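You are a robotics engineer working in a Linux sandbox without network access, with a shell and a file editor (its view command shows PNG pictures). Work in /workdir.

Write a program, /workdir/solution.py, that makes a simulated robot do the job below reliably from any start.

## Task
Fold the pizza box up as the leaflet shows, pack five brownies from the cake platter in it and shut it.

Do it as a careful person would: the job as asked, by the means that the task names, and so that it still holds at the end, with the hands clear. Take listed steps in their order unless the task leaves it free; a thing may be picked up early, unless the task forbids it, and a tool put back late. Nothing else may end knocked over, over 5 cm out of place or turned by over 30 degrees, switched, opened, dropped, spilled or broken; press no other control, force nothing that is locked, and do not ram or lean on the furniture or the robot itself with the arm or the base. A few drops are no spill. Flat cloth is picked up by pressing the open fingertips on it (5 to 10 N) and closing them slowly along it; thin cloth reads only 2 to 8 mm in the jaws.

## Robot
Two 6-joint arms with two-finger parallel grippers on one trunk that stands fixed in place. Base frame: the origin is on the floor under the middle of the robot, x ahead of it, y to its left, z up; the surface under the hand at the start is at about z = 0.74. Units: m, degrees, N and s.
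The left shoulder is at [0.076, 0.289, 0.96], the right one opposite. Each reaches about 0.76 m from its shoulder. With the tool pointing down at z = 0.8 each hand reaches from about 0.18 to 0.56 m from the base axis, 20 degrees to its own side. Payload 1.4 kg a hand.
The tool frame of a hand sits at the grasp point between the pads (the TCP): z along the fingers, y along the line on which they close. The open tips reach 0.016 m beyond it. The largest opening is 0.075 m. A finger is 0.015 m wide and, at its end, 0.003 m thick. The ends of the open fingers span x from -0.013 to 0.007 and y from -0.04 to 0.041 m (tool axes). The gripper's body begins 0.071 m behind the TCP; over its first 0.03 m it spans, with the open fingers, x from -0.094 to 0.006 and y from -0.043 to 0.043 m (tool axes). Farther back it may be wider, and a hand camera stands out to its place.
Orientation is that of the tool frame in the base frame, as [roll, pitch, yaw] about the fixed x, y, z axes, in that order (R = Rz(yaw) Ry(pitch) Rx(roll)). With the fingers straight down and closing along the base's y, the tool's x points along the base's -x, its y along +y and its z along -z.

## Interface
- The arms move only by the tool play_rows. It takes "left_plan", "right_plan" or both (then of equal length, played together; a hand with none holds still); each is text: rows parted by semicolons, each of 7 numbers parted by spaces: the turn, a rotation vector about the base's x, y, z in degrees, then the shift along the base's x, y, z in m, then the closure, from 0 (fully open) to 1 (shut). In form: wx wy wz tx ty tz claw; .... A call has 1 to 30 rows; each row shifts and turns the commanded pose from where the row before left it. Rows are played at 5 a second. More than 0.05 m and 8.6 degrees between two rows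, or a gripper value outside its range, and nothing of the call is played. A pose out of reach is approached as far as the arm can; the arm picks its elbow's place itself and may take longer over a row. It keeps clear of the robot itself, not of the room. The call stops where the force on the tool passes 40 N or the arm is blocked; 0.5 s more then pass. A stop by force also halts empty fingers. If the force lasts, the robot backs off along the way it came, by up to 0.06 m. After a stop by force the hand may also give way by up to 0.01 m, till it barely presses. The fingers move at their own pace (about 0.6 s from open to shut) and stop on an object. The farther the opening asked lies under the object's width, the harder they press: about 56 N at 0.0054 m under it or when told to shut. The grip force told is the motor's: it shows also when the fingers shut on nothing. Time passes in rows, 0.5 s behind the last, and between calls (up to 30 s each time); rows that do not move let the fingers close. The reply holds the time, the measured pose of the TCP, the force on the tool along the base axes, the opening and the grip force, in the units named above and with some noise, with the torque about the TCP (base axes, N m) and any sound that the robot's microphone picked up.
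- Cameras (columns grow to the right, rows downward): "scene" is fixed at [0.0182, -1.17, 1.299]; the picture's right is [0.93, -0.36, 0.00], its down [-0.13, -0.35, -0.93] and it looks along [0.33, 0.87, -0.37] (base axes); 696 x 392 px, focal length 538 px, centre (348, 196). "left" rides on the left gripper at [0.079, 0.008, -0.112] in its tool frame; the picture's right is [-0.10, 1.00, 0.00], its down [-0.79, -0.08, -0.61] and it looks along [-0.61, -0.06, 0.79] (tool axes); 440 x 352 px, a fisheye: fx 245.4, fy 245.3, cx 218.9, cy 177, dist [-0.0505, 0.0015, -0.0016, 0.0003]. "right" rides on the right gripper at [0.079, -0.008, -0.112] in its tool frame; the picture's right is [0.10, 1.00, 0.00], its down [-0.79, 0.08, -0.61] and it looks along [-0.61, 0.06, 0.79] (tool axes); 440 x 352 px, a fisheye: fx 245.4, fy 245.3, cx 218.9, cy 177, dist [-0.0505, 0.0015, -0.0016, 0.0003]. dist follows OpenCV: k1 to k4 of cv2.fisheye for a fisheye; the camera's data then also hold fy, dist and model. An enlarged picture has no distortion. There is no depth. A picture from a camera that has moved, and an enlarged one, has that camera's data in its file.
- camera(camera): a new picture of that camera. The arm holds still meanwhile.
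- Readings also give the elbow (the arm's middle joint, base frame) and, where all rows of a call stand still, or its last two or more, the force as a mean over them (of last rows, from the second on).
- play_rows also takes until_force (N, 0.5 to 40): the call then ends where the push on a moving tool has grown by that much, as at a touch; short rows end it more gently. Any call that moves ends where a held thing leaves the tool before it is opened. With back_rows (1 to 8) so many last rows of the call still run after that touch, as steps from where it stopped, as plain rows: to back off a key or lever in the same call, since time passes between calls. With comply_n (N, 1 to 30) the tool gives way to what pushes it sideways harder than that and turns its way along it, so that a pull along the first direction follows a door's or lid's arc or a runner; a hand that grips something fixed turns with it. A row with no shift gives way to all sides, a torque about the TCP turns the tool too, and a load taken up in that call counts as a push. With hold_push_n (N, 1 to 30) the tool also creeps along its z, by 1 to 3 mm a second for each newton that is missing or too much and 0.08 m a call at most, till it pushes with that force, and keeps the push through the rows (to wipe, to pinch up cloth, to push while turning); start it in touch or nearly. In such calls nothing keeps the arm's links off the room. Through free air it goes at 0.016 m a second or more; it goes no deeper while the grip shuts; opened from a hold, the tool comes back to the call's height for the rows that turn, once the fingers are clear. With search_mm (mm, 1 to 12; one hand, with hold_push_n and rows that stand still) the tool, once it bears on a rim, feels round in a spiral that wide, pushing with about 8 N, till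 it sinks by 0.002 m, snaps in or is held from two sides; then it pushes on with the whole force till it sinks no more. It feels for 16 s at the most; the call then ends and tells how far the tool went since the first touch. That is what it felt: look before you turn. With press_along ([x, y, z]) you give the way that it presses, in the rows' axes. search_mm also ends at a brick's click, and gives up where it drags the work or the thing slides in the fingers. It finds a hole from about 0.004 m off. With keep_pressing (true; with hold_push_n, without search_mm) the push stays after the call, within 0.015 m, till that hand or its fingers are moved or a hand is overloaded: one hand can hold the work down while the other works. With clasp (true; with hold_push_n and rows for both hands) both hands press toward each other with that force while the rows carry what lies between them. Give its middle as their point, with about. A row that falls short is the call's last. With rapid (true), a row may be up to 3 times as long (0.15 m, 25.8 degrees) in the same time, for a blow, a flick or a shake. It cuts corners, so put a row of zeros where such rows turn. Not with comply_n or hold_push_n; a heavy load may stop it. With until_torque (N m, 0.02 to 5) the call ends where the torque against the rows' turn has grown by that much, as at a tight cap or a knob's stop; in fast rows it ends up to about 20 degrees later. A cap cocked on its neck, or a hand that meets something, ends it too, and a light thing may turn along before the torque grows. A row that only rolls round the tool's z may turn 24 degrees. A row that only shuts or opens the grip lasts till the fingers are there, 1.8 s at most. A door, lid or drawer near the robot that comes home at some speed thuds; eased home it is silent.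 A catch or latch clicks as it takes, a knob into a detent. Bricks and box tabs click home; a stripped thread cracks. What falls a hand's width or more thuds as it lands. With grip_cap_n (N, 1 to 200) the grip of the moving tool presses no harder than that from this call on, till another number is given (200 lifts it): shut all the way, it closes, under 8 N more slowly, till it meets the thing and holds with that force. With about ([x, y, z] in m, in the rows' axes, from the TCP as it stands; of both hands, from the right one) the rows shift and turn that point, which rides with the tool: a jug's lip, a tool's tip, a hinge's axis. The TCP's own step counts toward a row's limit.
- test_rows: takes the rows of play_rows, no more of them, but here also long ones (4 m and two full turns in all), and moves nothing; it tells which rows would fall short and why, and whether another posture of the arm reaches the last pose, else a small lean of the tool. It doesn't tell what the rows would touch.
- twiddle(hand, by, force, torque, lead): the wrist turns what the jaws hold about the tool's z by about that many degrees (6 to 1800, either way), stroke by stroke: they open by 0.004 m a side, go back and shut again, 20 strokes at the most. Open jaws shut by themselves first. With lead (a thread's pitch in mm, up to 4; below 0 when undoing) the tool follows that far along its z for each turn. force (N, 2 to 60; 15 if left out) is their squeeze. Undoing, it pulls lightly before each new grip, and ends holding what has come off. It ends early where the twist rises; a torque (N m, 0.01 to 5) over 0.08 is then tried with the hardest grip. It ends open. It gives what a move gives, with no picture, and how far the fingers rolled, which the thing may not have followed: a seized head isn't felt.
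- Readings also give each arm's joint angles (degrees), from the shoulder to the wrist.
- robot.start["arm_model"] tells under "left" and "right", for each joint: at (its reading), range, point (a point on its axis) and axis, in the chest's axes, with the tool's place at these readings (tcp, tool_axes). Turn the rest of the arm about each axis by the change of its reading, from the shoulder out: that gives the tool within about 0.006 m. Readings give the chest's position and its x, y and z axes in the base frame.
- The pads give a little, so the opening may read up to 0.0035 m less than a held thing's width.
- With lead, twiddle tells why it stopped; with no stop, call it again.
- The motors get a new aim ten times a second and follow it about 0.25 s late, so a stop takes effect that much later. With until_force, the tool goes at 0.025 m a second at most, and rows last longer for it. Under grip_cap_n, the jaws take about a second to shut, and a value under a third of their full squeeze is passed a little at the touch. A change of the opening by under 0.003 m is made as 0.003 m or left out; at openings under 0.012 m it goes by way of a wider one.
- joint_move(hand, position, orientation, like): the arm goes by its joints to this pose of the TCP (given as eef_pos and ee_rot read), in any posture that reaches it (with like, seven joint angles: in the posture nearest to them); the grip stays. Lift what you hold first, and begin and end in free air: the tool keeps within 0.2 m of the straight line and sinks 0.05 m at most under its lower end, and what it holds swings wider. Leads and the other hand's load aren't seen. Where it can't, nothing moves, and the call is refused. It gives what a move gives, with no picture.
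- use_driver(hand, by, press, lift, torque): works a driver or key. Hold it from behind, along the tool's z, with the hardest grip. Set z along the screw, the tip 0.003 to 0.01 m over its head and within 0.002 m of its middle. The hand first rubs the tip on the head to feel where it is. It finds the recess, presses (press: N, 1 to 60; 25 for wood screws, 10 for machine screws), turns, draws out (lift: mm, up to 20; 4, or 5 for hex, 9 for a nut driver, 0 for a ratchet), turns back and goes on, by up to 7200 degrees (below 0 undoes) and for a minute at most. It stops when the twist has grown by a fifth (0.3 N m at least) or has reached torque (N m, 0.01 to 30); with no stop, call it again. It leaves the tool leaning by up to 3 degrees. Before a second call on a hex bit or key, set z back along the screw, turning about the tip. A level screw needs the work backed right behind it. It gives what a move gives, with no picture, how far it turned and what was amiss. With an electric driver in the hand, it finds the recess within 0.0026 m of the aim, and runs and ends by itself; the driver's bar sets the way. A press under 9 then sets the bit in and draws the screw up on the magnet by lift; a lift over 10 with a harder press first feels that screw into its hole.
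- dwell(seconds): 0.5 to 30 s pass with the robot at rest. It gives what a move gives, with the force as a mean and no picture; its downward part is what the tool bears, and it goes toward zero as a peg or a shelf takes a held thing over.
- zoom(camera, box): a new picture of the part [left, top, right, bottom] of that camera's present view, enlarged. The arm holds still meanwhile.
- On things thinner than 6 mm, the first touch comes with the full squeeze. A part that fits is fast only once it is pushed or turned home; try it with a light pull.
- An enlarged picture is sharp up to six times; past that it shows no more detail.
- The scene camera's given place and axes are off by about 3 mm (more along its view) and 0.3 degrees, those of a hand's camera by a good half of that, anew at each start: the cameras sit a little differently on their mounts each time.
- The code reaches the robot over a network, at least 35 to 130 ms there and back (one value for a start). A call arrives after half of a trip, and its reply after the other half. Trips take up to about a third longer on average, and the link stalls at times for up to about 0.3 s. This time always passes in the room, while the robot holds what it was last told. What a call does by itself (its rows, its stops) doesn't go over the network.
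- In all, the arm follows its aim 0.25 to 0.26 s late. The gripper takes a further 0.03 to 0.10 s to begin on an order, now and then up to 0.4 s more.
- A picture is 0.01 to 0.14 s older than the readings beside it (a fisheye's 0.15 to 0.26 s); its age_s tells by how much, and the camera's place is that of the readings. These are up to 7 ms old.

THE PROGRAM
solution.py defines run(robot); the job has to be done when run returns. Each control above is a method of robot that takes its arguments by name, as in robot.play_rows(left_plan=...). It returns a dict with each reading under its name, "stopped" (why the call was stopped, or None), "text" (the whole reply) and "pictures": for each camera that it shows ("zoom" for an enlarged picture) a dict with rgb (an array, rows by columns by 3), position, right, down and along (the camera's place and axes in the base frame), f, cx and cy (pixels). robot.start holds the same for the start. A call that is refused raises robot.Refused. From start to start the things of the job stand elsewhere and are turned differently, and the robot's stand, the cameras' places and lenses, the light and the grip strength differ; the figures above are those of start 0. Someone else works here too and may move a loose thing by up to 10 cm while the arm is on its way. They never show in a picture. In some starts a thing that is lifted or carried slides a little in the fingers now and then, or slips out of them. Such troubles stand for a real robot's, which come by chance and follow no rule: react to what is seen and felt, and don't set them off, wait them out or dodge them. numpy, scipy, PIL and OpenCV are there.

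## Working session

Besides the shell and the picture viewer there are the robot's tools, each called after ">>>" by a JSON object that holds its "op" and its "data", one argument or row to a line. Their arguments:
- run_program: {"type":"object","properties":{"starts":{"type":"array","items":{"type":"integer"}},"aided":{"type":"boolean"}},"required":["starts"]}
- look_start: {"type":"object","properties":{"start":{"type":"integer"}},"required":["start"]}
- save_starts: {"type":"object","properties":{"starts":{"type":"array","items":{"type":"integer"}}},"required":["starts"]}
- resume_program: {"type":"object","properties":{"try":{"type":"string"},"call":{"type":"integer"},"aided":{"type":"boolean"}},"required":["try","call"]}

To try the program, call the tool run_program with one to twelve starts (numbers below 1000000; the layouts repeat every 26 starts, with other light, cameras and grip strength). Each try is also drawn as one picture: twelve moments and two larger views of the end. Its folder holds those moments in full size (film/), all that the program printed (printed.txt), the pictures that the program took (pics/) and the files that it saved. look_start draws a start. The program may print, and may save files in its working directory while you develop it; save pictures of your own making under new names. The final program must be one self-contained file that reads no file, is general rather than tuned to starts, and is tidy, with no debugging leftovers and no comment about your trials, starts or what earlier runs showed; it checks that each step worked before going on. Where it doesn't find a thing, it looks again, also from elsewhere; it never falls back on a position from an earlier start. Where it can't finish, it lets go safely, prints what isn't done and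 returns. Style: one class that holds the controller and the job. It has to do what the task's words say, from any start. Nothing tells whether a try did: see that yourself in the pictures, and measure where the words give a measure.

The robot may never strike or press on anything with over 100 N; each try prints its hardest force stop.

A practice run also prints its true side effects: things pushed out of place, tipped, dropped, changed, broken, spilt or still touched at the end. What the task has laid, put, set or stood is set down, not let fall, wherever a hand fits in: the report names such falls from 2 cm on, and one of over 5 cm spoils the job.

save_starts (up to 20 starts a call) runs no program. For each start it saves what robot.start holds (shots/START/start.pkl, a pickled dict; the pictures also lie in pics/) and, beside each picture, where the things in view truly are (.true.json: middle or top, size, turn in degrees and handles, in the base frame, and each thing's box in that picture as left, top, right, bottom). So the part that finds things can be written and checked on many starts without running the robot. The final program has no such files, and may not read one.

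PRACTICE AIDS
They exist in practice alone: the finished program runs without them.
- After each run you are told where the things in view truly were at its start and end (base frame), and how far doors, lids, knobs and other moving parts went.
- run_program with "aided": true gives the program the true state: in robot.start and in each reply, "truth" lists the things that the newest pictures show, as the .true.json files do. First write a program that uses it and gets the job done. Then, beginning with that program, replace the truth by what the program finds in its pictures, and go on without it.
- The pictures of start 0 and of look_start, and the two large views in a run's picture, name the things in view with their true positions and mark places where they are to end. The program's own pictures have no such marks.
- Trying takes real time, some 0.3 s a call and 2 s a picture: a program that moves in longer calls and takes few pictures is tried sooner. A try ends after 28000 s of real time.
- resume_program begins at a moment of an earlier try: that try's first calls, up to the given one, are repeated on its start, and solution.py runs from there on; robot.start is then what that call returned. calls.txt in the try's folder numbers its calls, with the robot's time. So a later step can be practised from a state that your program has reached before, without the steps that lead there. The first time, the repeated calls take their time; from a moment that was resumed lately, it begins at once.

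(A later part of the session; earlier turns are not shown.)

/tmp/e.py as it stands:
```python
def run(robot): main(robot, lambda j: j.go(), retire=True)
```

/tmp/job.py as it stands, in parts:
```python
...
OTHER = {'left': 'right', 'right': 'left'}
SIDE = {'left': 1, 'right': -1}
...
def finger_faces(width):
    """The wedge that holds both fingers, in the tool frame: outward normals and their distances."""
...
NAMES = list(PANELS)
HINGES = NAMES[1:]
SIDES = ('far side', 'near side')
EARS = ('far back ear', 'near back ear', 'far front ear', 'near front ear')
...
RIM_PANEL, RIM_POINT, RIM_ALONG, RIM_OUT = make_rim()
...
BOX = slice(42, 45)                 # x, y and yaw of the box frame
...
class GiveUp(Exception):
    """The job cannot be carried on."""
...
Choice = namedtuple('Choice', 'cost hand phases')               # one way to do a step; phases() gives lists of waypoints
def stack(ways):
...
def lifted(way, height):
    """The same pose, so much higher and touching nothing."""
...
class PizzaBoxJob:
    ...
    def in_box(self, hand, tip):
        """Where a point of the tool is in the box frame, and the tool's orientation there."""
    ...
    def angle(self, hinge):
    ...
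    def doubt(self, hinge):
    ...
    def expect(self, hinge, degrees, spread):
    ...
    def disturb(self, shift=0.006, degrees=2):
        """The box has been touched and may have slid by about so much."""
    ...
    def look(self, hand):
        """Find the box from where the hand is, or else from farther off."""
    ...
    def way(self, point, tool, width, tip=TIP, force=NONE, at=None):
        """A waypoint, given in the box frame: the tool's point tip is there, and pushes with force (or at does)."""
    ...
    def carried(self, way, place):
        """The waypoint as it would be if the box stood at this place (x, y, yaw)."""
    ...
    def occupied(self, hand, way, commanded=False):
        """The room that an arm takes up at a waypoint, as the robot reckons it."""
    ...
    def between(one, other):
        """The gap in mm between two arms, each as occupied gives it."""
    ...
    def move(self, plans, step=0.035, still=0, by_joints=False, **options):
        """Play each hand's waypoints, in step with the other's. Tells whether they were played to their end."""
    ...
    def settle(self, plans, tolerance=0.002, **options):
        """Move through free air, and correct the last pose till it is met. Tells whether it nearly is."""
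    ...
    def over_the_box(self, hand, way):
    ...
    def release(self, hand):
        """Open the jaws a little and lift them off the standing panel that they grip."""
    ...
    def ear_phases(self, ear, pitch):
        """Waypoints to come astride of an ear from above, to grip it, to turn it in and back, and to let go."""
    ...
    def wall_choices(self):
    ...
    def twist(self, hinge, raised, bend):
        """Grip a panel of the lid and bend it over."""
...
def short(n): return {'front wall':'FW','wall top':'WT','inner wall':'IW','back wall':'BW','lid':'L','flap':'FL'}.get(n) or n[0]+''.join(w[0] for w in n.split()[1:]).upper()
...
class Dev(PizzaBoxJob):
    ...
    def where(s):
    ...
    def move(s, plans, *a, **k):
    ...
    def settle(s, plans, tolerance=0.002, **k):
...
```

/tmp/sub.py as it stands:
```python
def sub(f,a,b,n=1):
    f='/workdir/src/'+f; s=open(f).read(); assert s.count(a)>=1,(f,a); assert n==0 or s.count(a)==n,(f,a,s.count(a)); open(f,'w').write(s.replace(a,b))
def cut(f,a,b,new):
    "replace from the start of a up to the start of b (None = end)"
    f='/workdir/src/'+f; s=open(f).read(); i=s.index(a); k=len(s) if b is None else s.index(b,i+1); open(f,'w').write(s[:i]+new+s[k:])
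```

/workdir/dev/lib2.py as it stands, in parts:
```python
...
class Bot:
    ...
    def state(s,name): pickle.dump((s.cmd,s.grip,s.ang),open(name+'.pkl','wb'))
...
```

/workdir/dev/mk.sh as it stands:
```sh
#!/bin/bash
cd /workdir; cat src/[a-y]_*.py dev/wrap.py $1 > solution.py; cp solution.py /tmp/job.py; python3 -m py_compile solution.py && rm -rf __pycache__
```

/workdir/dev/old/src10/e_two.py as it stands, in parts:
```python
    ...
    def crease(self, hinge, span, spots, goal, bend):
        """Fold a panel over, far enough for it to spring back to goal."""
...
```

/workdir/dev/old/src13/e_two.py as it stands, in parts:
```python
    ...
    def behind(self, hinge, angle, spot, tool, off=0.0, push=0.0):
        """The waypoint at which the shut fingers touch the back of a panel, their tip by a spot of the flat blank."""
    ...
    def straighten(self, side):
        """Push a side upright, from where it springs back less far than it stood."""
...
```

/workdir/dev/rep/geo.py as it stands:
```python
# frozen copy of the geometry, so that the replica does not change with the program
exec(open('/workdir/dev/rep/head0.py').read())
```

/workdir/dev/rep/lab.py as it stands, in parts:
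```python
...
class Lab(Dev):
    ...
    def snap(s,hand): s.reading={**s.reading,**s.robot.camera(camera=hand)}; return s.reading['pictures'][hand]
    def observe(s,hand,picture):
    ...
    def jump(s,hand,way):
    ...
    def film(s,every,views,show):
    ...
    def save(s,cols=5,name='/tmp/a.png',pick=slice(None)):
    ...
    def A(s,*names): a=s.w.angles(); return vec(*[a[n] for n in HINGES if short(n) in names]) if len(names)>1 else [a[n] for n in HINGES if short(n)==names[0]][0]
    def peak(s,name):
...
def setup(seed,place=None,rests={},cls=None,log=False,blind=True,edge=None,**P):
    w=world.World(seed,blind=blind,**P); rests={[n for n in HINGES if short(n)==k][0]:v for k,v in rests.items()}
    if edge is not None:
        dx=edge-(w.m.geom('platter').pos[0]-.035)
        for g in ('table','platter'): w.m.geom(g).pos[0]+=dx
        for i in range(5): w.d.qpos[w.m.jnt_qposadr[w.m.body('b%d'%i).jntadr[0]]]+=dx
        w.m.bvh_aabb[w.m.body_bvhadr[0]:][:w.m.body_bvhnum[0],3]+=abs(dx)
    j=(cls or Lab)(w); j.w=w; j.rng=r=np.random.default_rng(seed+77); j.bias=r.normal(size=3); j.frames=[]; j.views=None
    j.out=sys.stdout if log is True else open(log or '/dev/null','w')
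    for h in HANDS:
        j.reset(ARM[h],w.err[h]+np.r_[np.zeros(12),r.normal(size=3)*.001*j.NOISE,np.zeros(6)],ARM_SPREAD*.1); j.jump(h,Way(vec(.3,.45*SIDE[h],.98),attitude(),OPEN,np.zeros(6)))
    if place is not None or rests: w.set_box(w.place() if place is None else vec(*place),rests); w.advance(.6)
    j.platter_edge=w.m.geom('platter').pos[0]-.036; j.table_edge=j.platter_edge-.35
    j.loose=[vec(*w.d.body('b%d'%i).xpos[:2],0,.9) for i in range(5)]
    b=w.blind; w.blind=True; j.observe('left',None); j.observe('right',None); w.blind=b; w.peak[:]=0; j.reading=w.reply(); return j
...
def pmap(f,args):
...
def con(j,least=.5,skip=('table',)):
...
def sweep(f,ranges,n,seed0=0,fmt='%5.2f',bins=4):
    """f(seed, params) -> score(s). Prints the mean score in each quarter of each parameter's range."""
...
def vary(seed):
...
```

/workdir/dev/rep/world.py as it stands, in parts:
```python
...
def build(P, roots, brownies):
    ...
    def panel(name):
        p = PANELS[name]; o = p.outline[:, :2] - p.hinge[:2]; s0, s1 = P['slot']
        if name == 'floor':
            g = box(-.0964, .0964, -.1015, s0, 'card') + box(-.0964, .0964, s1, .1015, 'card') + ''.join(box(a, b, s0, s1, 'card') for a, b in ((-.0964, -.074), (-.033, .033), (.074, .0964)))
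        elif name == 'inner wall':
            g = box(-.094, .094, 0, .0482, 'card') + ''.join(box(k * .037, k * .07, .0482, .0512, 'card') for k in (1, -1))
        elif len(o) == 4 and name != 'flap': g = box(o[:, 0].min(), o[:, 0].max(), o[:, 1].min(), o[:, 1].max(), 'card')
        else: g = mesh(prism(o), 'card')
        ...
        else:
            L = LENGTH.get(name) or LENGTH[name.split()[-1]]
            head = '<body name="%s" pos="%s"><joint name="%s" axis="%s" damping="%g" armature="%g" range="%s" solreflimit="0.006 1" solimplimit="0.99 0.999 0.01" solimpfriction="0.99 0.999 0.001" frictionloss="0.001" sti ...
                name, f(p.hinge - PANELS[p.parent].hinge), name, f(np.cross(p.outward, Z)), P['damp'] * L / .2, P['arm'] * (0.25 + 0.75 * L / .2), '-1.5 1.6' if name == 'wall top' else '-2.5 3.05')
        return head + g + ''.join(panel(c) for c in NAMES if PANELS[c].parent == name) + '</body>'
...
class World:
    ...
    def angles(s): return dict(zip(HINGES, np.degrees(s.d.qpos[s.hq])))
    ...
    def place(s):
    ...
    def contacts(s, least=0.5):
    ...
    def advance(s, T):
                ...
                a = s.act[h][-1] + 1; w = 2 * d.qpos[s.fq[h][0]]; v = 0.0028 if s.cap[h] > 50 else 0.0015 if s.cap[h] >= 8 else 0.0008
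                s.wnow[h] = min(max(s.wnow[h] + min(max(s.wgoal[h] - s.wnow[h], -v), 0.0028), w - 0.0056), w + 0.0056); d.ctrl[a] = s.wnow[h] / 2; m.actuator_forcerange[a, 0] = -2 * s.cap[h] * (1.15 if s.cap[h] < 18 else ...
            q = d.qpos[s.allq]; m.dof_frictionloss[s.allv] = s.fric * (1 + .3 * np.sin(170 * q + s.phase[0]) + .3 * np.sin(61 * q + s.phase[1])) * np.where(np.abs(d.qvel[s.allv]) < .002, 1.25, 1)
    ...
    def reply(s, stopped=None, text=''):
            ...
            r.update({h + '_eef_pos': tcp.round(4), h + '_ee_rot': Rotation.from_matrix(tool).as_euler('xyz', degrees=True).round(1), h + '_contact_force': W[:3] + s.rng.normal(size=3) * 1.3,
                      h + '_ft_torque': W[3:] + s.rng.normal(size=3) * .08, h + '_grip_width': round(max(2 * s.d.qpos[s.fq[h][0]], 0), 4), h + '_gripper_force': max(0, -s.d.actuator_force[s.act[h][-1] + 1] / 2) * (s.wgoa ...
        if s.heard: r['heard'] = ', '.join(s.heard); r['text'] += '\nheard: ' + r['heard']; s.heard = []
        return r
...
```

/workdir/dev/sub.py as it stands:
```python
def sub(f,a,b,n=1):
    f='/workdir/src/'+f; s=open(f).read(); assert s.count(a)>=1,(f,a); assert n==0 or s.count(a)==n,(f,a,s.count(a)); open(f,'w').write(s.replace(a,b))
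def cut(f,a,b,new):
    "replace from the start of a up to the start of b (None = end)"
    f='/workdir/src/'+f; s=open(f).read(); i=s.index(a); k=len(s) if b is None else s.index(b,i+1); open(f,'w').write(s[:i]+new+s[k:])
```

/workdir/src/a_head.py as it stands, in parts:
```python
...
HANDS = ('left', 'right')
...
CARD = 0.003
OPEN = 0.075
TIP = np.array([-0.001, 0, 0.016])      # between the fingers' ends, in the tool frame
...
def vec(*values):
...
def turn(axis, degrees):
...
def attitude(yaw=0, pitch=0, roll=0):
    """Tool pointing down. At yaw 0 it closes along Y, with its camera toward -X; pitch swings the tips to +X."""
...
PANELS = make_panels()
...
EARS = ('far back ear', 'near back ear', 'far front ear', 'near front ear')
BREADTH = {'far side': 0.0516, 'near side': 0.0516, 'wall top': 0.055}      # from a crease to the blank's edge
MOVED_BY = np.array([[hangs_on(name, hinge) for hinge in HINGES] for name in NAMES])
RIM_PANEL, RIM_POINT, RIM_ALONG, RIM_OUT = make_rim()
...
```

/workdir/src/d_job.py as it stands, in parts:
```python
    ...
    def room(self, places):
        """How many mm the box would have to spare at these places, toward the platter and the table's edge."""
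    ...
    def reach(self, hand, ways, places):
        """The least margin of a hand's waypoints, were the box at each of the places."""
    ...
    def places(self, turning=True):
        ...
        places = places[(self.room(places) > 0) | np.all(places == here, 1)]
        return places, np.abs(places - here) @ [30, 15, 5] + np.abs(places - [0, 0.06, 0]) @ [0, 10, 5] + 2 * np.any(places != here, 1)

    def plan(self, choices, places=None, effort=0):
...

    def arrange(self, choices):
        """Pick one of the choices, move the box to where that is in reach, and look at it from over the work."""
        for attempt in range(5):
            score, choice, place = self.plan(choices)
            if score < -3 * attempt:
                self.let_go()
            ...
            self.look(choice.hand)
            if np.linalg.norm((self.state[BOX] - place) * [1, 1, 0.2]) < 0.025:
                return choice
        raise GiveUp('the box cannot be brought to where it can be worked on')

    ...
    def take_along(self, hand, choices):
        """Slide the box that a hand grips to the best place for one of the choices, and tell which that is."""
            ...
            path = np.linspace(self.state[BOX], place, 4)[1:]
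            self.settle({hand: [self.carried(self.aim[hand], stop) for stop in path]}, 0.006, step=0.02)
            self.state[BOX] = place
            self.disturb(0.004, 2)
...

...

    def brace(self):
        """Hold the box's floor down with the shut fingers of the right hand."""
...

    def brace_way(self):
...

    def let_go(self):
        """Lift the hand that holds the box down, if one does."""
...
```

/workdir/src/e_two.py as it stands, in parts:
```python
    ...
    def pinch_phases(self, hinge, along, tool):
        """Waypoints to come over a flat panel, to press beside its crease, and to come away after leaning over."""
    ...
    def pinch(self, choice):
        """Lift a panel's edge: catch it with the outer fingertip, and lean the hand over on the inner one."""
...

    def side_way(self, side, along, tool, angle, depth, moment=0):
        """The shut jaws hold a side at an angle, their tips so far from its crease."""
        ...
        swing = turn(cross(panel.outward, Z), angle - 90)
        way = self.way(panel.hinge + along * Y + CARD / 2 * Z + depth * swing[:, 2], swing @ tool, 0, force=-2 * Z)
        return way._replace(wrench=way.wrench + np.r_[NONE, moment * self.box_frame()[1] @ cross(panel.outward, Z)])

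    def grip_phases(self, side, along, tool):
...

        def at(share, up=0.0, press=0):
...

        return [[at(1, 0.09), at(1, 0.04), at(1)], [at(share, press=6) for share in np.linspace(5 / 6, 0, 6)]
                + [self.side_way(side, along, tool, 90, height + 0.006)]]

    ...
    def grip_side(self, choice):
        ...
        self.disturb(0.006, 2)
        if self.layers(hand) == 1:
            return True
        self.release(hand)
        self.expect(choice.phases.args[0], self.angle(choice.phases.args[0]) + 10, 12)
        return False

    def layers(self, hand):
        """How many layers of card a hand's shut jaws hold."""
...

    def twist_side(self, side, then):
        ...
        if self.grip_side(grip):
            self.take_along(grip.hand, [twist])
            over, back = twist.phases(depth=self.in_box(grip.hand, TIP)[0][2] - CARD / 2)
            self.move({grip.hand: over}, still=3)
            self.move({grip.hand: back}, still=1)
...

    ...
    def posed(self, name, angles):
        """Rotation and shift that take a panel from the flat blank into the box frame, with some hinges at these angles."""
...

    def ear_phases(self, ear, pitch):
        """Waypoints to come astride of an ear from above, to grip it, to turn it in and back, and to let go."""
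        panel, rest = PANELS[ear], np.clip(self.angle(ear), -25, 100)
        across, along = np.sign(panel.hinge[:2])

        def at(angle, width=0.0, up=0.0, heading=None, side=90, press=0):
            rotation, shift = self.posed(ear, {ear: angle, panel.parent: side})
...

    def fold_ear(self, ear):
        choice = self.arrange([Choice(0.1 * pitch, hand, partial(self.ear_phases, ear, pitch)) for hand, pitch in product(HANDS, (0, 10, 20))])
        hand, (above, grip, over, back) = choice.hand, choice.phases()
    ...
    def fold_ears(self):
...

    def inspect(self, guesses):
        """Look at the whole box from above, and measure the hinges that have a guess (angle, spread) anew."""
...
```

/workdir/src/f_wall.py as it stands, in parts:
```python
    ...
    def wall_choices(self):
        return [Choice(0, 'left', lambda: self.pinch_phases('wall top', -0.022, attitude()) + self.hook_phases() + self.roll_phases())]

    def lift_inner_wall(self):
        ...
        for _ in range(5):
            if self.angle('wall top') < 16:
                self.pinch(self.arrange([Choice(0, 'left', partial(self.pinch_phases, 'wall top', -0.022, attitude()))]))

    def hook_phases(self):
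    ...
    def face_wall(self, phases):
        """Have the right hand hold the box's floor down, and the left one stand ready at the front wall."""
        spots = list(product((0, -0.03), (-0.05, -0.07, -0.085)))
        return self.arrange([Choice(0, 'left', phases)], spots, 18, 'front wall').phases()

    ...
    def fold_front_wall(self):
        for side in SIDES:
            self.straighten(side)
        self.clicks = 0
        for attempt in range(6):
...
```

```bash
cd /workdir; cat > /tmp/p.py <<'EOF'
s=open('/workdir/dev/rep/world.py').read()
s=s.replace("round(max(2 * s.d.qpos[s.fq[h][0]], 0), 4)","round(max(s.d.qpos[s.fq[h]].sum(), 0), 4)").replace("s.wnow[h] + min(max(s.wgoal[h] - s.wnow[h], -v)","s.wnow[h] + min(max((s.wgoal[h] if s.wgoal[h] > 1e-4 else -.0026) - s.wnow[h], -v)").replace(" + 56 * (s.wgoal[h] < 1e-4 and s.d.qpos[s.fq[h][0]] < 3e-4)","")
open('/workdir/dev/rep/world.py','w').write(s)
exec(open('/tmp/sub.py').read())
sub('a_head.py',"'wall top': 0.055}","'inner wall': 0.0482}")
sub('f_wall.py',"self.pinch_phases('wall top', -0.022","self.pinch_phases('inner wall', -0.022")
sub('f_wall.py','''            if self.angle('wall top') < 16:
                self.pinch(self.arrange([Choice(0, 'left', partial(self.pinch_phases, 'wall top', -0.022, attitude()))]))
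''','''            if self.angle('wall top') + self.angle('inner wall') < 13:
                self.expect('wall top', 2, 2)
                self.pinch(self.arrange([Choice(0, 'left', partial(self.pinch_phases, 'inner wall', -0.022, attitude()))]))
''')
sub('d_job.py','''        return places, np.abs(places - here) @ [30, 15, 5] + np.abs(places - [0, 0.06, 0]) @ [0, 10, 5] + 2 * np.any(places != here, 1)
''','''        effort = np.abs(places - here) @ [15, 10, 2] + np.any(places != here, 1) + 0.2 * np.maximum(12 - self.room(places), 0)
        return places, effort + np.abs(places - BENCH) @ [70, 45, 25]
''')
sub('a_head.py',"MOVED_BY =","BENCH = vec(0.38, 0, 0)                                    # the place of the box where both arms reach all of it\nMOVED_BY =")
sub('d_job.py','''            self.settle({hand: [self.carried(self.aim[hand], stop) for stop in path]}, 0.006, step=0.02)
''','''            self.move({hand: [self.carried(self.aim[hand], stop) for stop in path]}, step=0.02, still=1)
''')
sub('e_two.py',"    def side_way(self, side, along, tool, angle, depth, moment=0):","    def side_way(self, side, along, tool, angle, depth, moment=0, press=2):")
sub('e_two.py',"swing @ tool, 0, force=-2 * Z)","swing @ tool, 0, force=-press * Z)")
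sub('e_two.py',"90, height + 0.006)]]","90, height + 0.004, press=6)]]")
sub('e_two.py','''        if self.layers(hand) == 1:
            return True
''','''        if self.layers(hand) == 1:
            self.aim[hand] = self.side_way(*choice.phases.args, 90, self.depth(hand), press=6)
            self.move({hand: [self.side_way(*choice.phases.args, 90, self.depth(hand))]})
            return True
''')
sub('e_two.py','    def layers(self, hand):','''    def depth(self, hand):
        """How far the fingertips are over the crease of the upright side that they grip."""
        return self.in_box(hand, TIP)[0][2] - CARD / 2

    def layers(self, hand):''')
sub('e_two.py','''            self.take_along(grip.hand, [twist])
            over, back = twist.phases(depth=self.in_box(grip.hand, TIP)[0][2] - CARD / 2)
''','''            depth = self.depth(grip.hand)
            self.take_along(grip.hand, [twist])
            over, back = twist.phases(depth=depth)
''')
sub('e_two.py',"        panel, rest = PANELS[ear], np.clip(self.angle(ear), -25, 100)","        panel, rest = PANELS[ear], np.clip(self.angle(ear), 5, 100)")
cut('e_two.py',"        def at(angle, width=0.0, up=0.0, heading","    def fold_ear(self",'''        def at(angle, width=0.0, up=0.0, press=0):
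            rotation, shift = self.posed(ear, {ear: angle, panel.parent: 90})
            spot = rotation @ (panel.hinge + 0.046 * panel.outward + 0.002 * across * X) + shift
            return self.way(spot + up * Z + 0.016 * (width == OPEN) * across * X,
                            turn(Y, -pitch) @ attitude(across * along * (angle - 90)), width, force=-press * Z)

        around = partial(at, rest, OPEN if rest < 20 else 0.04)
        return [[around(0.09), around(0.045), around()], [at(rest)],
                [at(angle, press=2) for angle in np.linspace(rest, 165, 9)], [at(angle) for angle in (140, 115, 92)]]

''')
sub('e_two.py',"product(HANDS, (0, 10, 20))","product(HANDS, (0, -10, 10, 20))")
sub('e_two.py',"Choice(0.1 * pitch, hand, partial(self.ear_phases","Choice(0.2 * abs(pitch), hand, partial(self.ear_phases")
sub('d_job.py',"if score < -3 * attempt:","if score < -4 - 3 * attempt:")
EOF
python3 /tmp/p.py; dev/mk.sh /tmp/e.py; cat > /tmp/s4.py <<'EOF'
exec(open('/workdir/dev/rep/lab.py').read())
def trial(seed,**P):
    r=np.random.default_rng(seed); pe=[.48,.53,.58,.63,.68][seed%5]; x=min(.38,pe-.137)
    j=setup(seed,(x+r.uniform(-.006,.004),r.uniform(-.015,.015),r.uniform(-2,2)),dict(fS=r.uniform(72,82),nS=r.uniform(72,82),IW=20,**{k:r.uniform(-40,0) for k in ('fFE','fBE','nFE','nBE')}),edge=pe,log='/tmp/rep/x/log%d.txt'%seed,**{**vary(seed),**P}); p0=j.w.place(); e=''
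    try: j.fold_ears()
    except GiveUp as x: e=str(x)
    L=open(j.out.name).read()
    return '%d pe%.2f %s>%s t%.0f n%d mv%d %s ev%d %s'%(seed,j.platter_edge,(p0*[1e3,1e3,1]).round(),(j.w.place()*[1e3,1e3,1]).round(),j.w.t,len(re.findall('arrange.* [lr] (?:far|near|wall) ',L)),len(re.findall('PLAN make_way',L))//2,' '.join('%s%.0f'%(short(n),a) for n,a in j.w.angles().items() if abs(a)>4),len(j.w.events),e)
EOF
cat > /tmp/t.py <<'EOF'
exec(open('/tmp/s4.py').read())
print(*pmap(trial,range(10)),sep='\n')
EOF
time python3 /tmp/t.py
```

```text
0 pe0.48 [343.  -7.  -2.]>[350. 130. -21.] t217 n14 mv5 IW20 fS70 fFE46 fBE-14 nS80 nFE-10 nBE-18 ev0 an ear does not stay folded in
1 pe0.53 [379.  13.  -1.]>[363.  -8.  -6.] t150 n0 mv0 IW20 fS80 fFE-24 fBE-7 nS76 nFE-20 nBE-18 ev3 an ear does not stay folded in
2 pe0.58 [377.  -6.   1.]>[400. -52.   3.] t233 n13 mv4 IW20 fS70 fFE-11 fBE78 nS78 nFE-20 nBE-13 ev1 an ear does not stay folded in
3 pe0.63 [375.  -8.   1.]>[427.  -4.  10.] t145 n0 mv0 IW20 fS76 fFE-22 fBE82 nS74 nFE-23 nBE-11 ev5 an ear does not stay folded in
4 pe0.68 [384.   0.   2.]>[395.   0.   1.] t260 n12 mv3 IW20 fS53 fFE-14 nS67 nFE-4 nBE-5 ev31 the box cannot be brought to where it can be worked on
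5 pe0.48 [344.   9.  -0.]>[334.  -6.  -6.] t294 n12 mv6 IW20 fS74 fFE-22 fBE-23 nS75 nFE-37 nBE-38 ev1 an ear does not stay folded in
6 pe0.53 [379.  -5.  -1.]>[350.  20. -13.] t201 n15 mv4 IW19 fS74 fFE-13 fBE-13 nS81 nFE-25 nBE-13 ev0 an ear does not stay folded in
7 pe0.58 [380.  12.   1.]>[317. -14.   8.] t228 n14 mv3 IW20 fS76 fFE-5 fBE-40 nS72 nFE83 nBE-8 ev2 an ear does not stay folded in
8 pe0.63 [377.  15.  -1.]>[376.  22. -11.] t180 n0 mv0 IW20 fS79 fFE-23 fBE-23 nS80 nFE-24 nBE-31 ev0 an ear does not stay folded in
9 pe0.68 [383.  -6.   0.]>[402. -58.  -8.] t166 n0 mv0 IW20 fS77 fBE-6 nS78 nBE-35 ev1 an ear does not stay folded inWARNING: Nan, Inf or huge value in QACC at DOF 0. The simulation is unstable. Time = 240.9540.


real	1m57.469s
user	3m40.172s
sys	0m0.342s
```

```bash
cd /workdir; head -24 /tmp/rep/x/log1.txt | cut -c1-150; grep -n "joint1" dev/rep/world.py | cut -c1-500
```

```text
#0 t0 setup:51 B325,-22,-5.0  SEE
#0 t0 setup:51  SEE
PLAN arrange:864 s3 - r far back ear 0 cpu0.1
#1 t3 arrange:869 B379,13,-1.4 IW=20 fS=79 fFE=-23 fBE=-7 nS=76 nFE=-23 nBE=-18 |r 108,-145,116 w75.0 g0 F0,1,-1 
#2 t3 arrange:870  SEE
#3 t5 fold_ear:1115  |r 109,-144,77 w75.0 g0 F1,-1,-1 
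#4 t6 fold_ear:1116  |r 108,-145,29 w75.0 g0 F0,-0,1 
#5 t9 fold_ear:1117 B379,22,-4.6 FW=-1 fS=89 fBE=1 nBE=-17 |r 87,-145,28 w0.0 g27 F-3,0,1 
#6 t11 release:911 B378,22,-4.6 fS=81 fBE=-6 |r 94,-141,117 w30.0 g0 F-1,1,0 
#7 t11 fold_ear:1124  SEE
PLAN arrange:864 s1 - r near back ear -10 cpu0.1
#8 t15 arrange:869 fS=79 |r -110,-146,118 w74.8 g0 F-0,-0,-2 
#9 t15 arrange:870  SEE
#10 t16 fold_ear:1115  |r -108,-142,78 w74.8 g0 F-3,0,-1 
#11 t18 fold_ear:1115  |r -109,-145,75 w74.8 g0 F0,-2,1 
#12 t19 fold_ear:1116  |r -109,-144,29 w74.8 g0 F-1,-0,0 
#13 t23 fold_ear:1117 B364,43,4.3 tilt2 BW=2 nS=100 nBE=-5 |r -86,-145,30 w0.0 g22 F-2,-2,0 
#14 t25 release:911 B364,43,4.4 BW=0 fFE=-22 nS=77 nBE=-17 |r -92,-143,115 w30.0 g0 F-0,1,1 
#15 t25 fold_ear:1124  SEE
PLAN arrange:864 s12 - l far front ear 0 cpu0.0
#16 t27 arrange:869 nS=76 |l 106,144,123 w75.0 g0 F-2,1,1 
#17 t27 arrange:870  SEE
#18 t29 fold_ear:1115  |l 110,143,79 w75.0 g0 F0,1,2 
#19 t30 fold_ear:1115  |l 108,144,73 w75.0 g0 F-1,-1,1 
66:        ''.join('<joint joint1="%sf1" joint2="%sf-1" solref="0.004 1" solimp="0.99 0.999 0.001"/>' % (h, h) for h in HANDS),
```

```bash
cd /workdir; cat > /tmp/p.py <<'EOF'
s=open('/workdir/dev/rep/world.py').read()
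s=s.replace("(s.wgoal[h] if s.wgoal[h] > 1e-4 else -.0026)","(s.wgoal[h] if s.wgoal[h] > 1e-4 or w > .005 else -.0003)")
s=s.replace("        if s.heard: r['heard']","""        for h in HANDS:
            if s.wgoal[h] < 1e-4 and r[h + '_grip_width'] < .002:
                C = s.contacts(3); r[h + '_gripper_force'] = 42
                if any(any({n, h + 'f1'} == set(c) for c in C) and any({n, h + 'f-1'} == set(c) for c in C) for n in HINGES): r[h + '_grip_width'] = .0021
        if s.heard: r['heard']""")
open('/workdir/dev/rep/world.py','w').write(s)
EOF
python3 /tmp/p.py; grep -n "^P0" dev/rep/world.py; cat > /tmp/t.py <<'EOF'
exec(open('/workdir/dev/rep/lab.py').read())
def trial(seed,P):
    j=setup(seed,(.38,0,0),dict(fS=80,nS=80,fFE=-20),edge=.6,**P); ph=j.ear_phases('far front ear',0); j.jump('left',ph[0][1]); j.move({'left':ph[0][2:]}); j.move({'left':ph[1]},still=2); o=''
    for i in range(5): j.w.advance(.06); o+=' %.1f'%(j.w.d.qpos[j.w.fq['left']].sum()*1e3)
    return str(P)+o+' '+con(j)
print(*pmap(trial,[(s,P) for P in ({},dict(imp=.995),dict(imp=.9995),dict(arm=4e-4)) for s in range(2)]),sep='\n')
EOF
time python3 /tmp/t.py
```

```text
6:P0 = dict(density=0.75, moment=1.0, keep=0.58, band=0.07, damp=0.012, mu_table=0.55, mu_pad=0.75, mu_card=0.45, dt=0.002, imp=0.998, tc=0.006,
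{} 1.7 0.6 1.1 0.9 0.5 fFE/Lf1:20 fFE/Lf-1:21
{} 0.9 0.4 0.4 0.5 0.3 fFE/Lf1:6 fFE/Lf-1:3
{'imp': 0.995} 0.6 1.8 0.6 0.5 0.7 fFE/Lf1:5 fFE/Lf-1:6
{'imp': 0.995} 0.5 0.4 0.4 0.8 0.2 fFE/Lf1:4 fFE/Lf-1:5
{'imp': 0.9995} 0.6 0.9 0.6 1.5 1.6 fFE/Lf1:26 fFE/Lf-1:19
{'imp': 0.9995} 0.5 0.8 0.4 0.7 0.6 fFE/Lf1:4 fFE/Lf-1:5
{'arm': 0.0004} 1.7 2.7 2.5 2.6 2.0 fFE/Lf1:28 fFE/Lf-1:29
{'arm': 0.0004} 2.9 1.9 1.4 1.8 2.7 fFE/Lf1:32 fFE/Lf-1:31
real	0m5.728s
user	0m8.978s
sys	0m0.247s
```

```bash
cd /workdir; sed -n 7p dev/rep/world.py; sed -i "s/P\['arm'\] \* (0.25 + 0.75 \* L \/ .2)/P['arm'] * (4 if name.split()[-1] in ('ear', 'wing') else 1.5)/" dev/rep/world.py;  cat > /tmp/t.py <<'EOF'
exec(open('/tmp/s4.py').read())
print(*pmap(trial,range(10)),sep='\n')
EOF
time python3 /tmp/t.py
```

```text
          impratio=10, arm_fric=1.15, err=1.0, arm=4e-5, ear=1.0, noslip=0, slot=(0.0905, 0.0968))
0 pe0.48 [343.  -7.  -2.]>[175.  34. -82.] t158 n0 mv0 IW19 BW-4 fS69 fFE78 fBE74 nS80 nFE72 nBE80 ev0 
1 pe0.53 [379.  13.  -1.]>[348.  20. -16.] t118 n0 mv0 IW20 fS79 fFE81 fBE80 nS75 nFE77 nBE83 ev0 
2 pe0.58 [377.  -6.   1.]>[416.  99. -37.] t210 n0 mv0 IW20 fS70 fFE75 fBE70 nS78 nFE74 nBE71 ev1 
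3 pe0.63 [375.  -8.   1.]>[502. -43.  -1.] t148 n0 mv0 IW20 fS78 fFE68 fBE79 nS70 nFE76 nBE82 ev1 
4 pe0.68 [383.   0.   2.]>[-10977.  33428.    -52.] t209 n9 mv3 IW20 fS70 fFE-25 fBE61 nS75 nFE70 nBE79 ev40 the box cannot be brought to where it can be worked on
5 pe0.48 [344.   9.  -0.]>[306. -23. -28.] t233 n11 mv5 IW20 fS72 fFE85 fBE78 nS72 nFE71 nBE81 ev5 
6 pe0.53 [379.  -5.  -1.]>[340. -21.  -0.] t112 n0 mv0 IW20 fS73 fFE82 fBE78 nS83 nFE86 nBE85 ev1 
7 pe0.58 [380.  12.   1.]>[407.  58. -30.] t118 n0 mv0 IW20 fS74 fFE83 fBE72 nS72 nFE83 nBE76 ev0 
8 pe0.63 [377.  15.  -1.]>[432. -15. -19.] t129 n0 mv0 IW20 fS80 fFE81 fBE75 nS78 nFE82 nBE73 ev0 
9 pe0.68 [383.  -6.   0.]>[ 414. -109.   35.] t214 n0 mv0 IW20 fS80 fFE73 fBE78 nS76 nFE76 nBE76 ev1 
real	1m59.424s
user	3m31.975s
sys	0m0.365s
```

```bash
cd /workdir; cat > /tmp/s5.py <<'EOF'
exec(open('/workdir/dev/rep/lab.py').read())
D=dict(press=8,r=.046,z=.002,end=165,early=1.0,n=9,tq=0,slant=0)
def trial(seed,k={},film=False):
    p=type('P',(),{**D,**k}); r=np.random.default_rng(seed); ear=EARS[seed%4]; name=short(ear); hand='left' if 'front' in ear else 'right'
    j=setup(seed,(.375,0,0),dict(fS=r.uniform(72,82),nS=r.uniform(72,82),IW=20,**{name:r.uniform(-40,0)}),edge=.6,**vary(seed)); p0=j.w.place(); pitch=-6*('near' in ear)
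    panel=PANELS[ear]; across,along=np.sign(panel.hinge[:2]); s0=j.A(name[0]+'S')
    def at(angle,width=0.0,up=0.0,press=0,tq=0):
        rotation,shift=j.posed(ear,{ear:angle,panel.parent:90}); spot=rotation@(panel.hinge+p.r*panel.outward+p.z*across*X)+shift
        w=j.way(spot+up*Z+.016*(width==OPEN)*across*X,turn(Y,-pitch*max(0,1-angle/60))@attitude(across*along*(angle-90)),width,force=-press*Z)
        return w._replace(wrench=w.wrench+np.r_[0,0,0,0,0,across*along*tq])
    if film: j.film(0.8,[dict(az=90*along-20,el=35,at=(.08*across,.09*along,.04),half=.12,size=(170,240))],[name,name[0]+'S'])
    j.jump(hand,at(5,OPEN,.06)); j.settle({hand:[at(5,OPEN,.045)]},.003); j.move({hand:[at(5,OPEN)]},step=.02,still=1); j.move({hand:[at(5)]},step=.02,still=2); p1=j.w.place()
    j.move({hand:[at(a,press=p.press*np.interp(a,(5,20,90),(0,p.early,1)),tq=p.tq) for a in np.linspace(5,p.end,p.n)]},still=2); c=con(j)
    j.move({hand:[at(a,press=p.press*f) for a,f in ((140,1),(115,.7),(92,.2))]},still=1); j.release(hand); p2=j.w.place()
    if film: print(c); return j
    return j.peak(name),j.A(name),abs(p1-p0)[2],abs(p2-p1)[2],np.linalg.norm((p2-p0)[:2])*1e3,j.A(name[0]+'S')-s0
EOF
cat > /tmp/t.py <<'EOF'
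exec(open('/tmp/s5.py').read())
sweep(trial,dict(press=(1,16),r=(.036,.052),z=(-.008,.012),end=(160,180),early=(.2,1.2),tq=(0,.15)),160,fmt='%4.0f')
EOF
time python3 /tmp/t.py
```

```text
n 160 of 160 mean  125   61    4   20   69   -0 251s
press    (1,16)              129  139  120  114 |   62   70   57   55 |    5    4    4    4 |   20   17   19   23 |   67   55   70   85 |    0    0    0   -0
r        (0.036,0.052)       133  134  117  116 |   67   67   55   55 |    5    4    4    4 |   25   15   20   18 |   79   60   63   77 |    0    0   -0   -0
z        (-0.008,0.012)      137  138  126  106 |   69   70   61   49 |    5    5    5    2 |   23   18   20   18 |   72   67   75   64 |    0    0    0   -0
end      (160,180)           126  123  128  125 |   64   59   61   60 |    5    4    4    5 |   14   18   22   25 |   58   68   73   77 |    0    0    0   -0
early    (0.2,1.2)           118  125  136  125 |   56   60   68   62 |    5    4    4    4 |   20   23   13   22 |   72   81   44   77 |   -0   -0    0   -0
tq       (0,0.15)            133  116  121  131 |   67   55   57   65 |    4    5    5    4 |   22   22   15   19 |   68   85   53   62 |    0   -0   -0    0
real	4m11.679s
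user	8m7.748s
sys	0m0.662s
```

```bash
cd /workdir; cat > /tmp/t.py <<'EOF'
exec(open('/tmp/s5.py').read())
j=trial(2,dict(press=6),True); j.save(6,pick=slice(3,21)); print(j.w.place(),j.w.m.body_subtreemass[j.w.m.body('floor').id],j.w.M)
EOF
time python3 /tmp/t.py
```

```text
fS/Lf-1:58 fFE/Lf1:29 fFE/Lf-1:85
[ 0.4 -0.  14.5] 0.07943782614416728 [0.2 0.2 0.2 0.2 0.2 0.2 0.2 0.  0.  0.2 0.2 0.  0.  0.2]
real	0m5.662s
user	0m5.356s
sys	0m0.161s
```

View /tmp/a.png

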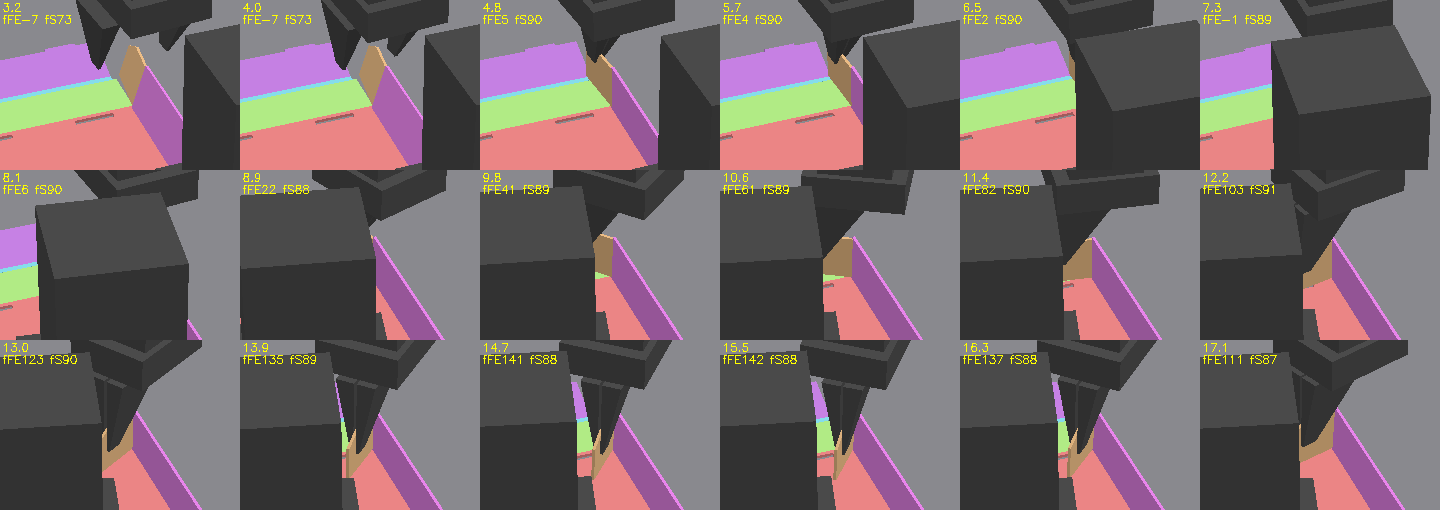

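```bash
cd /workdir; cat > /tmp/p.py <<'EOF'
exec(open('/tmp/sub.py').read())
cut('e_two.py','    def ear_phases','    def inspect','''    def behind(self, ear, angle, tool, off=0.0, push=0.0):
        """The waypoint at which the shut fingers touch the back of an ear, 4 cm from its crease."""
        panel, (rotation, shift) = PANELS[ear], self.posed(ear, {ear: angle})
        tip, back = rotation @ (panel.hinge + 0.04 * panel.outward) + shift, -rotation[:, 2]
        normals, distances = finger_faces(0)
        edge = (RIM_POINT[RIM_PANEL == NAMES.index(ear)] @ rotation.T + shift - tip) @ tool + TIP
        rates = normals @ (back @ tool)
        crossings = (edge @ normals.T - distances) / np.where(np.abs(rates) < 1e-6, 1e-6, rates)
        enter, leave = np.where(rates > -1e-6, crossings, -1).max(1), np.where(rates > -1e-6, 1, crossings).min(1)
        clear = max([np.abs(back @ tool) @ vec(0.008, 0.003, 0), *leave[leave > enter]])
        return self.way(tip + (clear + CARD / 2 + off) * back, tool, 0, force=-push * back)

    def ear_phases(self, ear, pitch, yaw):
        """Waypoints to come down behind an ear, to push it right over, and to let it spring back."""
        start, hand = self.angle(ear), np.sign(PANELS[ear].hinge[:2]).prod()

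        def at(angle, off=0.0, push=0.0):
            return self.behind(ear, angle, turn(Y, -pitch) @ attitude(hand * np.interp(angle, (30, 150), (0, yaw))), off, push)

        down = at(start - min(2 * self.doubt(ear), 20), 0.012)
        return [[lifted(down, 0.08), lifted(down, 0.04), down],
                [at(angle, push=np.interp(angle, (0, 160), (0.5, 1.5))) for angle in np.linspace(start, 162, 13)],
                [at(140, 0.003), at(115, 0.006), at(95, 0.009), lifted(at(95, 0.009), 0.08)]]

    def fold_ear(self, ear):
        """Push an ear in with one hand, while the other holds the box down."""
        hand = 'left' if 'front' in ear else 'right'
        if hand in self.bracing:
            self.let_go()
        above, over, back = self.arrange([Choice(0.15 * abs(pitch) + 0.06 * (60 - yaw), hand, partial(self.ear_phases, ear, pitch, yaw))
                                          for pitch, yaw in product((0, -10, 12, 24), (60, 30, 0))], braced=True).phases()
        self.settle({hand: above[1:2]}, 0.004)
        self.move({hand: above[2:] + over}, step=0.025, still=2)
        self.settle({hand: back}, 0.03)
        self.disturb(0.003, 1)
        self.expect(ear, 80, 20)
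        self.look(hand)

    def fold_ears(self):
        for ear in EARS * 3:
            if self.angle(ear) < 65:
                self.fold_ear(ear)
        if min(map(self.angle, EARS)) < 55:
            raise GiveUp('an ear does not stay folded in')

''')
sub('d_job.py','''    def arrange(self, choices):
        """Pick one of the choices, move the box to where that is in reach, and look at it from over the work."""''','''    def arrange(self, choices, braced=False):
        """Pick one of the choices, move the box to where that is in reach, and bring the hands to their posts."""''')
sub('d_job.py','''            if np.linalg.norm((self.state[BOX] - place) * [1, 1, 0.2]) < 0.025:
                return choice
''','''            if np.linalg.norm((self.state[BOX] - place) * [1, 1, 0.2]) > 0.025:
                self.let_go()
            elif not braced or self.bracing or self.brace(OTHER[choice.hand]):
                return choice
''')
cut('d_job.py','    def brace(self','    def let_go','''    def brace_way(self, hand):
        return self.way(vec(-0.015, 0.078 * SIDE[hand], CARD), attitude(roll=-18 * SIDE[hand]), 0, force=-20 * Z)

    def brace(self, hand):
        """Hold the box's floor down with a hand's shut fingers. Tells whether they got there."""
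        way = self.brace_way(hand)
        if self.settle({hand: self.over_the_box(hand, lifted(way, 0.02))}, 0.008, step=0.06, by_joints=True):
            self.move({hand: [lifted(way, height) for height in (0.012, 0.006, 0)]
                       + [way._replace(wrench=share * way.wrench) for share in (0.15, 0.35, 0.65, 1)]})
            self.bracing.add(hand)
            self.disturb(0.002, 0.5)
            self.observe(OTHER[hand], self.snap(OTHER[hand]))
        return hand in self.bracing

''')
EOF
python3 /tmp/p.py; dev/mk.sh /tmp/e.py; cat > /tmp/t.py <<'EOF'
exec(open('/workdir/dev/rep/lab.py').read())
j=setup(0,(.35,.05,0),dict(fS=80,nS=80,fFE=-33,fBE=-33,nFE=-33,nBE=-33,IW=20),edge=.56); j.state[:42]=0
def ev(h,W):
    b=j.brace_way(OTHER[h]); g=min(j.between(j.occupied(h,stack(W),True),j.occupied(OTHER[h],b,c)).min() for c in (0,1))
    return j.reach(h,W,j.state[None,BOX])[0],g
for x,y,yaw in ((.335,0,0),(.345,0,0),(.36,0,0),(.38,0,0),(.38,.03,0),(.40,0,0),(.42,0,0)):
    j.state[BOX]=x,y,np.radians(yaw); o=''
    for ear in EARS[2:]:
        o+=' %s'%short(ear)+''.join(' %d/%d:%.0f,%.0f'%(p,yw,*ev('left',sum(j.ear_phases(ear,p,yw),[]))) for p,yw in ((0,60),(0,30),(-10,60) if 'near' in ear else (12,60)))
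    print(x,y,yaw,o,'wall %.0f,%.0f brace %.0f'%(*ev('left',sum(j.wall_choices()[0].phases(),[])),j.reach('right',[j.brace_way('right')],j.state[None,BOX])[0]))
EOF
python3 /tmp/t.py
```

```text
0.335 0 0  fFE 0/60:11,28 0/30:11,48 12/60:28,20 nFE 0/60:4,15 0/30:4,2 -10/60:-2,4 wall 20,27 brace 27
0.345 0 0  fFE 0/60:4,28 0/30:4,48 12/60:29,20 nFE 0/60:14,15 0/30:14,2 -10/60:8,4 wall 19,28 brace 27
0.36 0 0  fFE 0/60:-10,28 0/30:-10,48 12/60:28,20 nFE 0/60:18,15 0/30:18,2 -10/60:23,4 wall 17,29 brace 26
0.38 0 0  fFE 0/60:-28,28 0/30:-28,48 12/60:14,20 nFE 0/60:18,15 0/30:18,2 -10/60:22,4 wall 15,30 brace 25
0.38 0.03 0  fFE 0/60:-19,29 0/30:-19,48 12/60:25,20 nFE 0/60:18,15 0/30:18,2 -10/60:24,5 wall 19,35 brace 23
0.4 0 0  fFE 0/60:-46,29 0/30:-46,48 12/60:-4,20 nFE 0/60:18,15 0/30:18,2 -10/60:20,4 wall 12,32 brace 24
0.42 0 0  fFE 0/60:-65,29 0/30:-65,48 12/60:-22,20 nFE 0/60:23,15 0/30:23,2 -10/60:17,4 wall 8,33 brace 23
```

```bash
cd /workdir; cat > /tmp/p.py <<'EOF'
exec(open('/tmp/sub.py').read())
sub('e_two.py','def ear_phases(self, ear, pitch, yaw):','def ear_phases(self, ear, pitch):')
sub('e_two.py','start, hand = self.angle(ear), np.sign','start, sense = self.angle(ear), np.sign')
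sub('e_two.py','attitude(hand * np.interp(angle, (30, 150), (0, yaw)))','attitude(sense * np.interp(angle, (30, 150), (0, 60)))')
sub('e_two.py','''        above, over, back = self.arrange([Choice(0.15 * abs(pitch) + 0.06 * (60 - yaw), hand, partial(self.ear_phases, ear, pitch, yaw))
                                          for pitch, yaw in product((0, -10, 12, 24), (60, 30, 0))], braced=True).phases()
''','''        choices = [Choice(0.15 * pitch, hand, partial(self.ear_phases, ear, pitch)) for pitch in (0, 12, 24)]
        above, over, back = self.arrange(choices, braced=True).phases()
''')
sub('f_wall.py','''        spots = list(product((0, -0.03), (-0.05, -0.07, -0.085)))
        return self.arrange([Choice(0, 'left', phases)], spots, 18, 'front wall').phases()''','''        return self.arrange([Choice(0, 'left', phases)], braced=True).phases()''')
sub('f_wall.py','''        for side in SIDES:
            self.straighten(side)
''','')
EOF
python3 /tmp/p.py; dev/mk.sh /tmp/e.py; cat > /tmp/t.py <<'EOF'
exec(open('/tmp/s4.py').read())
print(*pmap(trial,range(10)),sep='\n')
EOF
time python3 /tmp/t.py; echo 'def run(robot): main(robot, lambda j: j.go(4))' > /tmp/e4.py; dev/mk.sh /tmp/e4.py
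```

```text
0 pe0.48 [343.  -7.  -2.]>[337.   2.   1.] t169 n0 mv0 IW20 fS69 fFE84 fBE81 nS75 nFE89 nBE83 ev11 
1 pe0.53 [379.  13.  -1.]>[379.  13.  -1.] t60 n0 mv0 IW20 fS79 fFE90 fBE83 nS71 nFE91 nBE88 ev2 
2 pe0.58 [377.  -6.   1.]>[377.  -6.   1.] t61 n0 mv0 IW20 fS70 fFE88 fBE84 nS73 nFE85 nBE88 ev0 
3 pe0.63 [375.  -8.   1.]>[376.  -6.   0.] t83 n0 mv0 IW20 fS75 fFE87 fBE87 nS68 nFE85 nBE85 ev0 
4 pe0.68 [383.   0.   2.]>[384.   0.   2.] t59 n0 mv0 IW20 fS70 fFE84 fBE86 nS73 nFE90 nBE85 ev0 
5 pe0.48 [344.   9.  -0.]>[351.  -7.  -5.] t121 n0 mv0 IW20 fS72 fFE82 fBE81 nS69 nFE90 nBE85 ev5 
6 pe0.53 [379.  -5.  -1.]>[379.  -5.  -1.] t62 n0 mv0 IW20 fS73 fFE86 fBE87 nS78 nFE89 nBE90 ev0 
7 pe0.58 [380.  12.   1.]>[433.  -3.  -0.] t162 n0 mv0 IW20 fS71 fFE85 fBE80 nS70 nFE89 nBE92 ev1 
8 pe0.63 [377.  15.  -1.]>[379.  14.  -0.] t95 n0 mv0 IW20 fS77 fFE90 fBE88 nS77 nFE81 nBE89 ev3 
9 pe0.68 [383.  -6.   0.]>[381.  -7.   2.] t92 n0 mv0 IW20 fS77 fFE82 fBE83 nS75 nFE86 nBE85 ev0 
real	0m52.083s
user	1m39.148s
sys	0m0.287s
```

```bash
cd /workdir; grep -v SEE /tmp/rep/x/log0.txt | head -22 | cut -c1-170; echo; grep -v SEE /tmp/rep/x/log7.txt | head -24 | cut -c1-170
```

```text
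PLAN arrange:864 s-22 - r far back ear 0 cpu0.1
PLAN make_way:880 s6 [311.   0.   0.] r far back ear 0 cpu0.1
PLAN make_way:884 s8 - r far side -0.07 [90.  0.  0.] cpu0.1
#1 t3 make_way:886 B343,-7,-1.8 IW=20 fS=71 fFE=-4 fBE=-16 nS=78 nFE=-11 nBE=-18 |r 102,-68,109 w41.4 g0 F-2,2,2 
#3 t5 grip_side:1036  |r 102,-73,57 w41.4 g0 F1,-1,0 
#4 t6 grip_side:1036  |r 102,-72,58 w41.4 g0 F-0,-2,-1 
#5 t7 grip_side:1037  |r 104,-70,20 w41.4 g0 F2,1,-0 
#6 t10 grip_side:1038 B337,-7,-0.8 fS=87 nS=77 |r 87,-72,8 w3.0 g34 F-2,1,1 
#7 t11 grip_side:1042 B338,-7,-0.9  |r 87,-72,5 w3.0 g34 F-6,-0,1 
PLAN take_alon:902 s6 [311.   0.   0.] r far back ear 0 cpu0.1
#8 t12 take_alon:905 B316,0,-0.4 fS=90 |r 68,-64,6 w2.9 g33 F1,-2,2 
#9 t14 release:913 B312,0,-0.3 fS=74 |r 97,-71,94 w30.0 g0 F-0,0,-0 
PLAN arrange:864 s12 - r far back ear 0 cpu0.0
#11 t16 arrange:869 fS=72 |r 146,-127,97 w1.3 g0 F3,-1,-1 
#13 t19 brace:942  |l -16,77,22 w0.0 g42 F1,0,-1 
#14 t21 brace:943 fS=74 |l -15,78,3 w0.0 g42 F-2,-2,19 
#16 t23 fold_ear:1132  |r 144,-128,58 w1.3 g0 F1,-0,-4 
#17 t29 fold_ear:1133 fS=61 fBE=156 |r 91,-62,36 w1.2 g0 F-1,1,0 
#18 t31 fold_ear:1134 fS=68 fBE=85 |r 65,-115,118 w1.3 g0 F1,-2,2 
PLAN arrange:864 s-75 - r near back ear 0 cpu0.1
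#20 t33 let_go:954  |l -16,78,102 w0.0 g42 F-0,-0,-1 
PLAN make_way:880 s-3 [347.   0.   0.] r near back ear 0 cpu0.1

PLAN arrange:864 s10 - r far back ear 12 cpu0.0
#1 t3 arrange:869 B380,12,1.1 tilt1 IW=20 BW=-1 fS=76 fFE=-5 fBE=-40 nS=73 nFE=-7 nBE=-8 |r 151,-106,102 w0.0 g42 F0,-1,0 
#3 t6 brace:942  |l -22,76,21 w0.0 g42 F-1,-3,-4 
#4 t8 brace:943 B380,12,1.1 BW=0 fS=83 |l -15,79,3 w0.0 g42 F0,1,19 
#6 t10 fold_ear:1132  |r 146,-106,62 w0.0 g42 F-2,2,1 
#7 t15 fold_ear:1133 fS=64 fBE=149 |r 86,-64,32 w0.0 g42 F-1,-1,-1 
#8 t18 fold_ear:1134 fS=72 fBE=84 |r 58,-113,113 w0.0 g42 F-0,0,-2 
PLAN arrange:864 s-32 - r near back ear 0 cpu0.0
#10 t20 let_go:954  |l -18,80,101 w0.0 g42 F-1,0,-2 
PLAN make_way:880 s4 [435.   0.   0.] r near back ear 0 cpu0.1
PLAN make_way:884 s12 - l near side 0 [-90.   0.   0.] cpu0.0
#11 t22 park:791  |r -83,-459,224 w75.0 g0 F-1,-1,0 
#12 t24 make_way:886  |l -104,1,108 w41.6 g0 F-0,-0,0 
#14 t26 grip_side:1036  |l -101,-4,65 w41.6 g0 F-0,-1,0 
#15 t27 grip_side:1036  |l -105,1,57 w41.6 g0 F-2,-2,1 
#16 t28 grip_side:1036  |l -103,-0,60 w41.6 g0 F0,-2,-1 
#17 t30 grip_side:1037  |l -102,-0,21 w41.6 g0 F3,-0,2 
#18 t32 grip_side:1038 B375,10,0.1 tilt1 fS=71 nS=89 |l -97,-2,16 w3.0 g34 F-1,-1,-0 
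#19 t33 grip_side:1042  |l -97,-1,15 w3.0 g34 F-1,-2,1 
PLAN take_alon:902 s3 [447.   0.   0.] r near back ear 0 cpu0.1
#20 t35 take_alon:905 B444,1,0.2 tilt1 fBE=83 fW=1 |l -29,-11,13 w3.0 g34 F-0,-1,-0 
#21 t37 release:913 B446,1,-0.1 nS=75 |l -95,-1,99 w30.0 g0 F1,-2,-1 
PLAN arrange:864 s12 - r near back ear 0 cpu0.0
#23 t40 park:791 fW=0 nS=73 |l -149,448,223 w73.7 g0 F-2,1,1 
```

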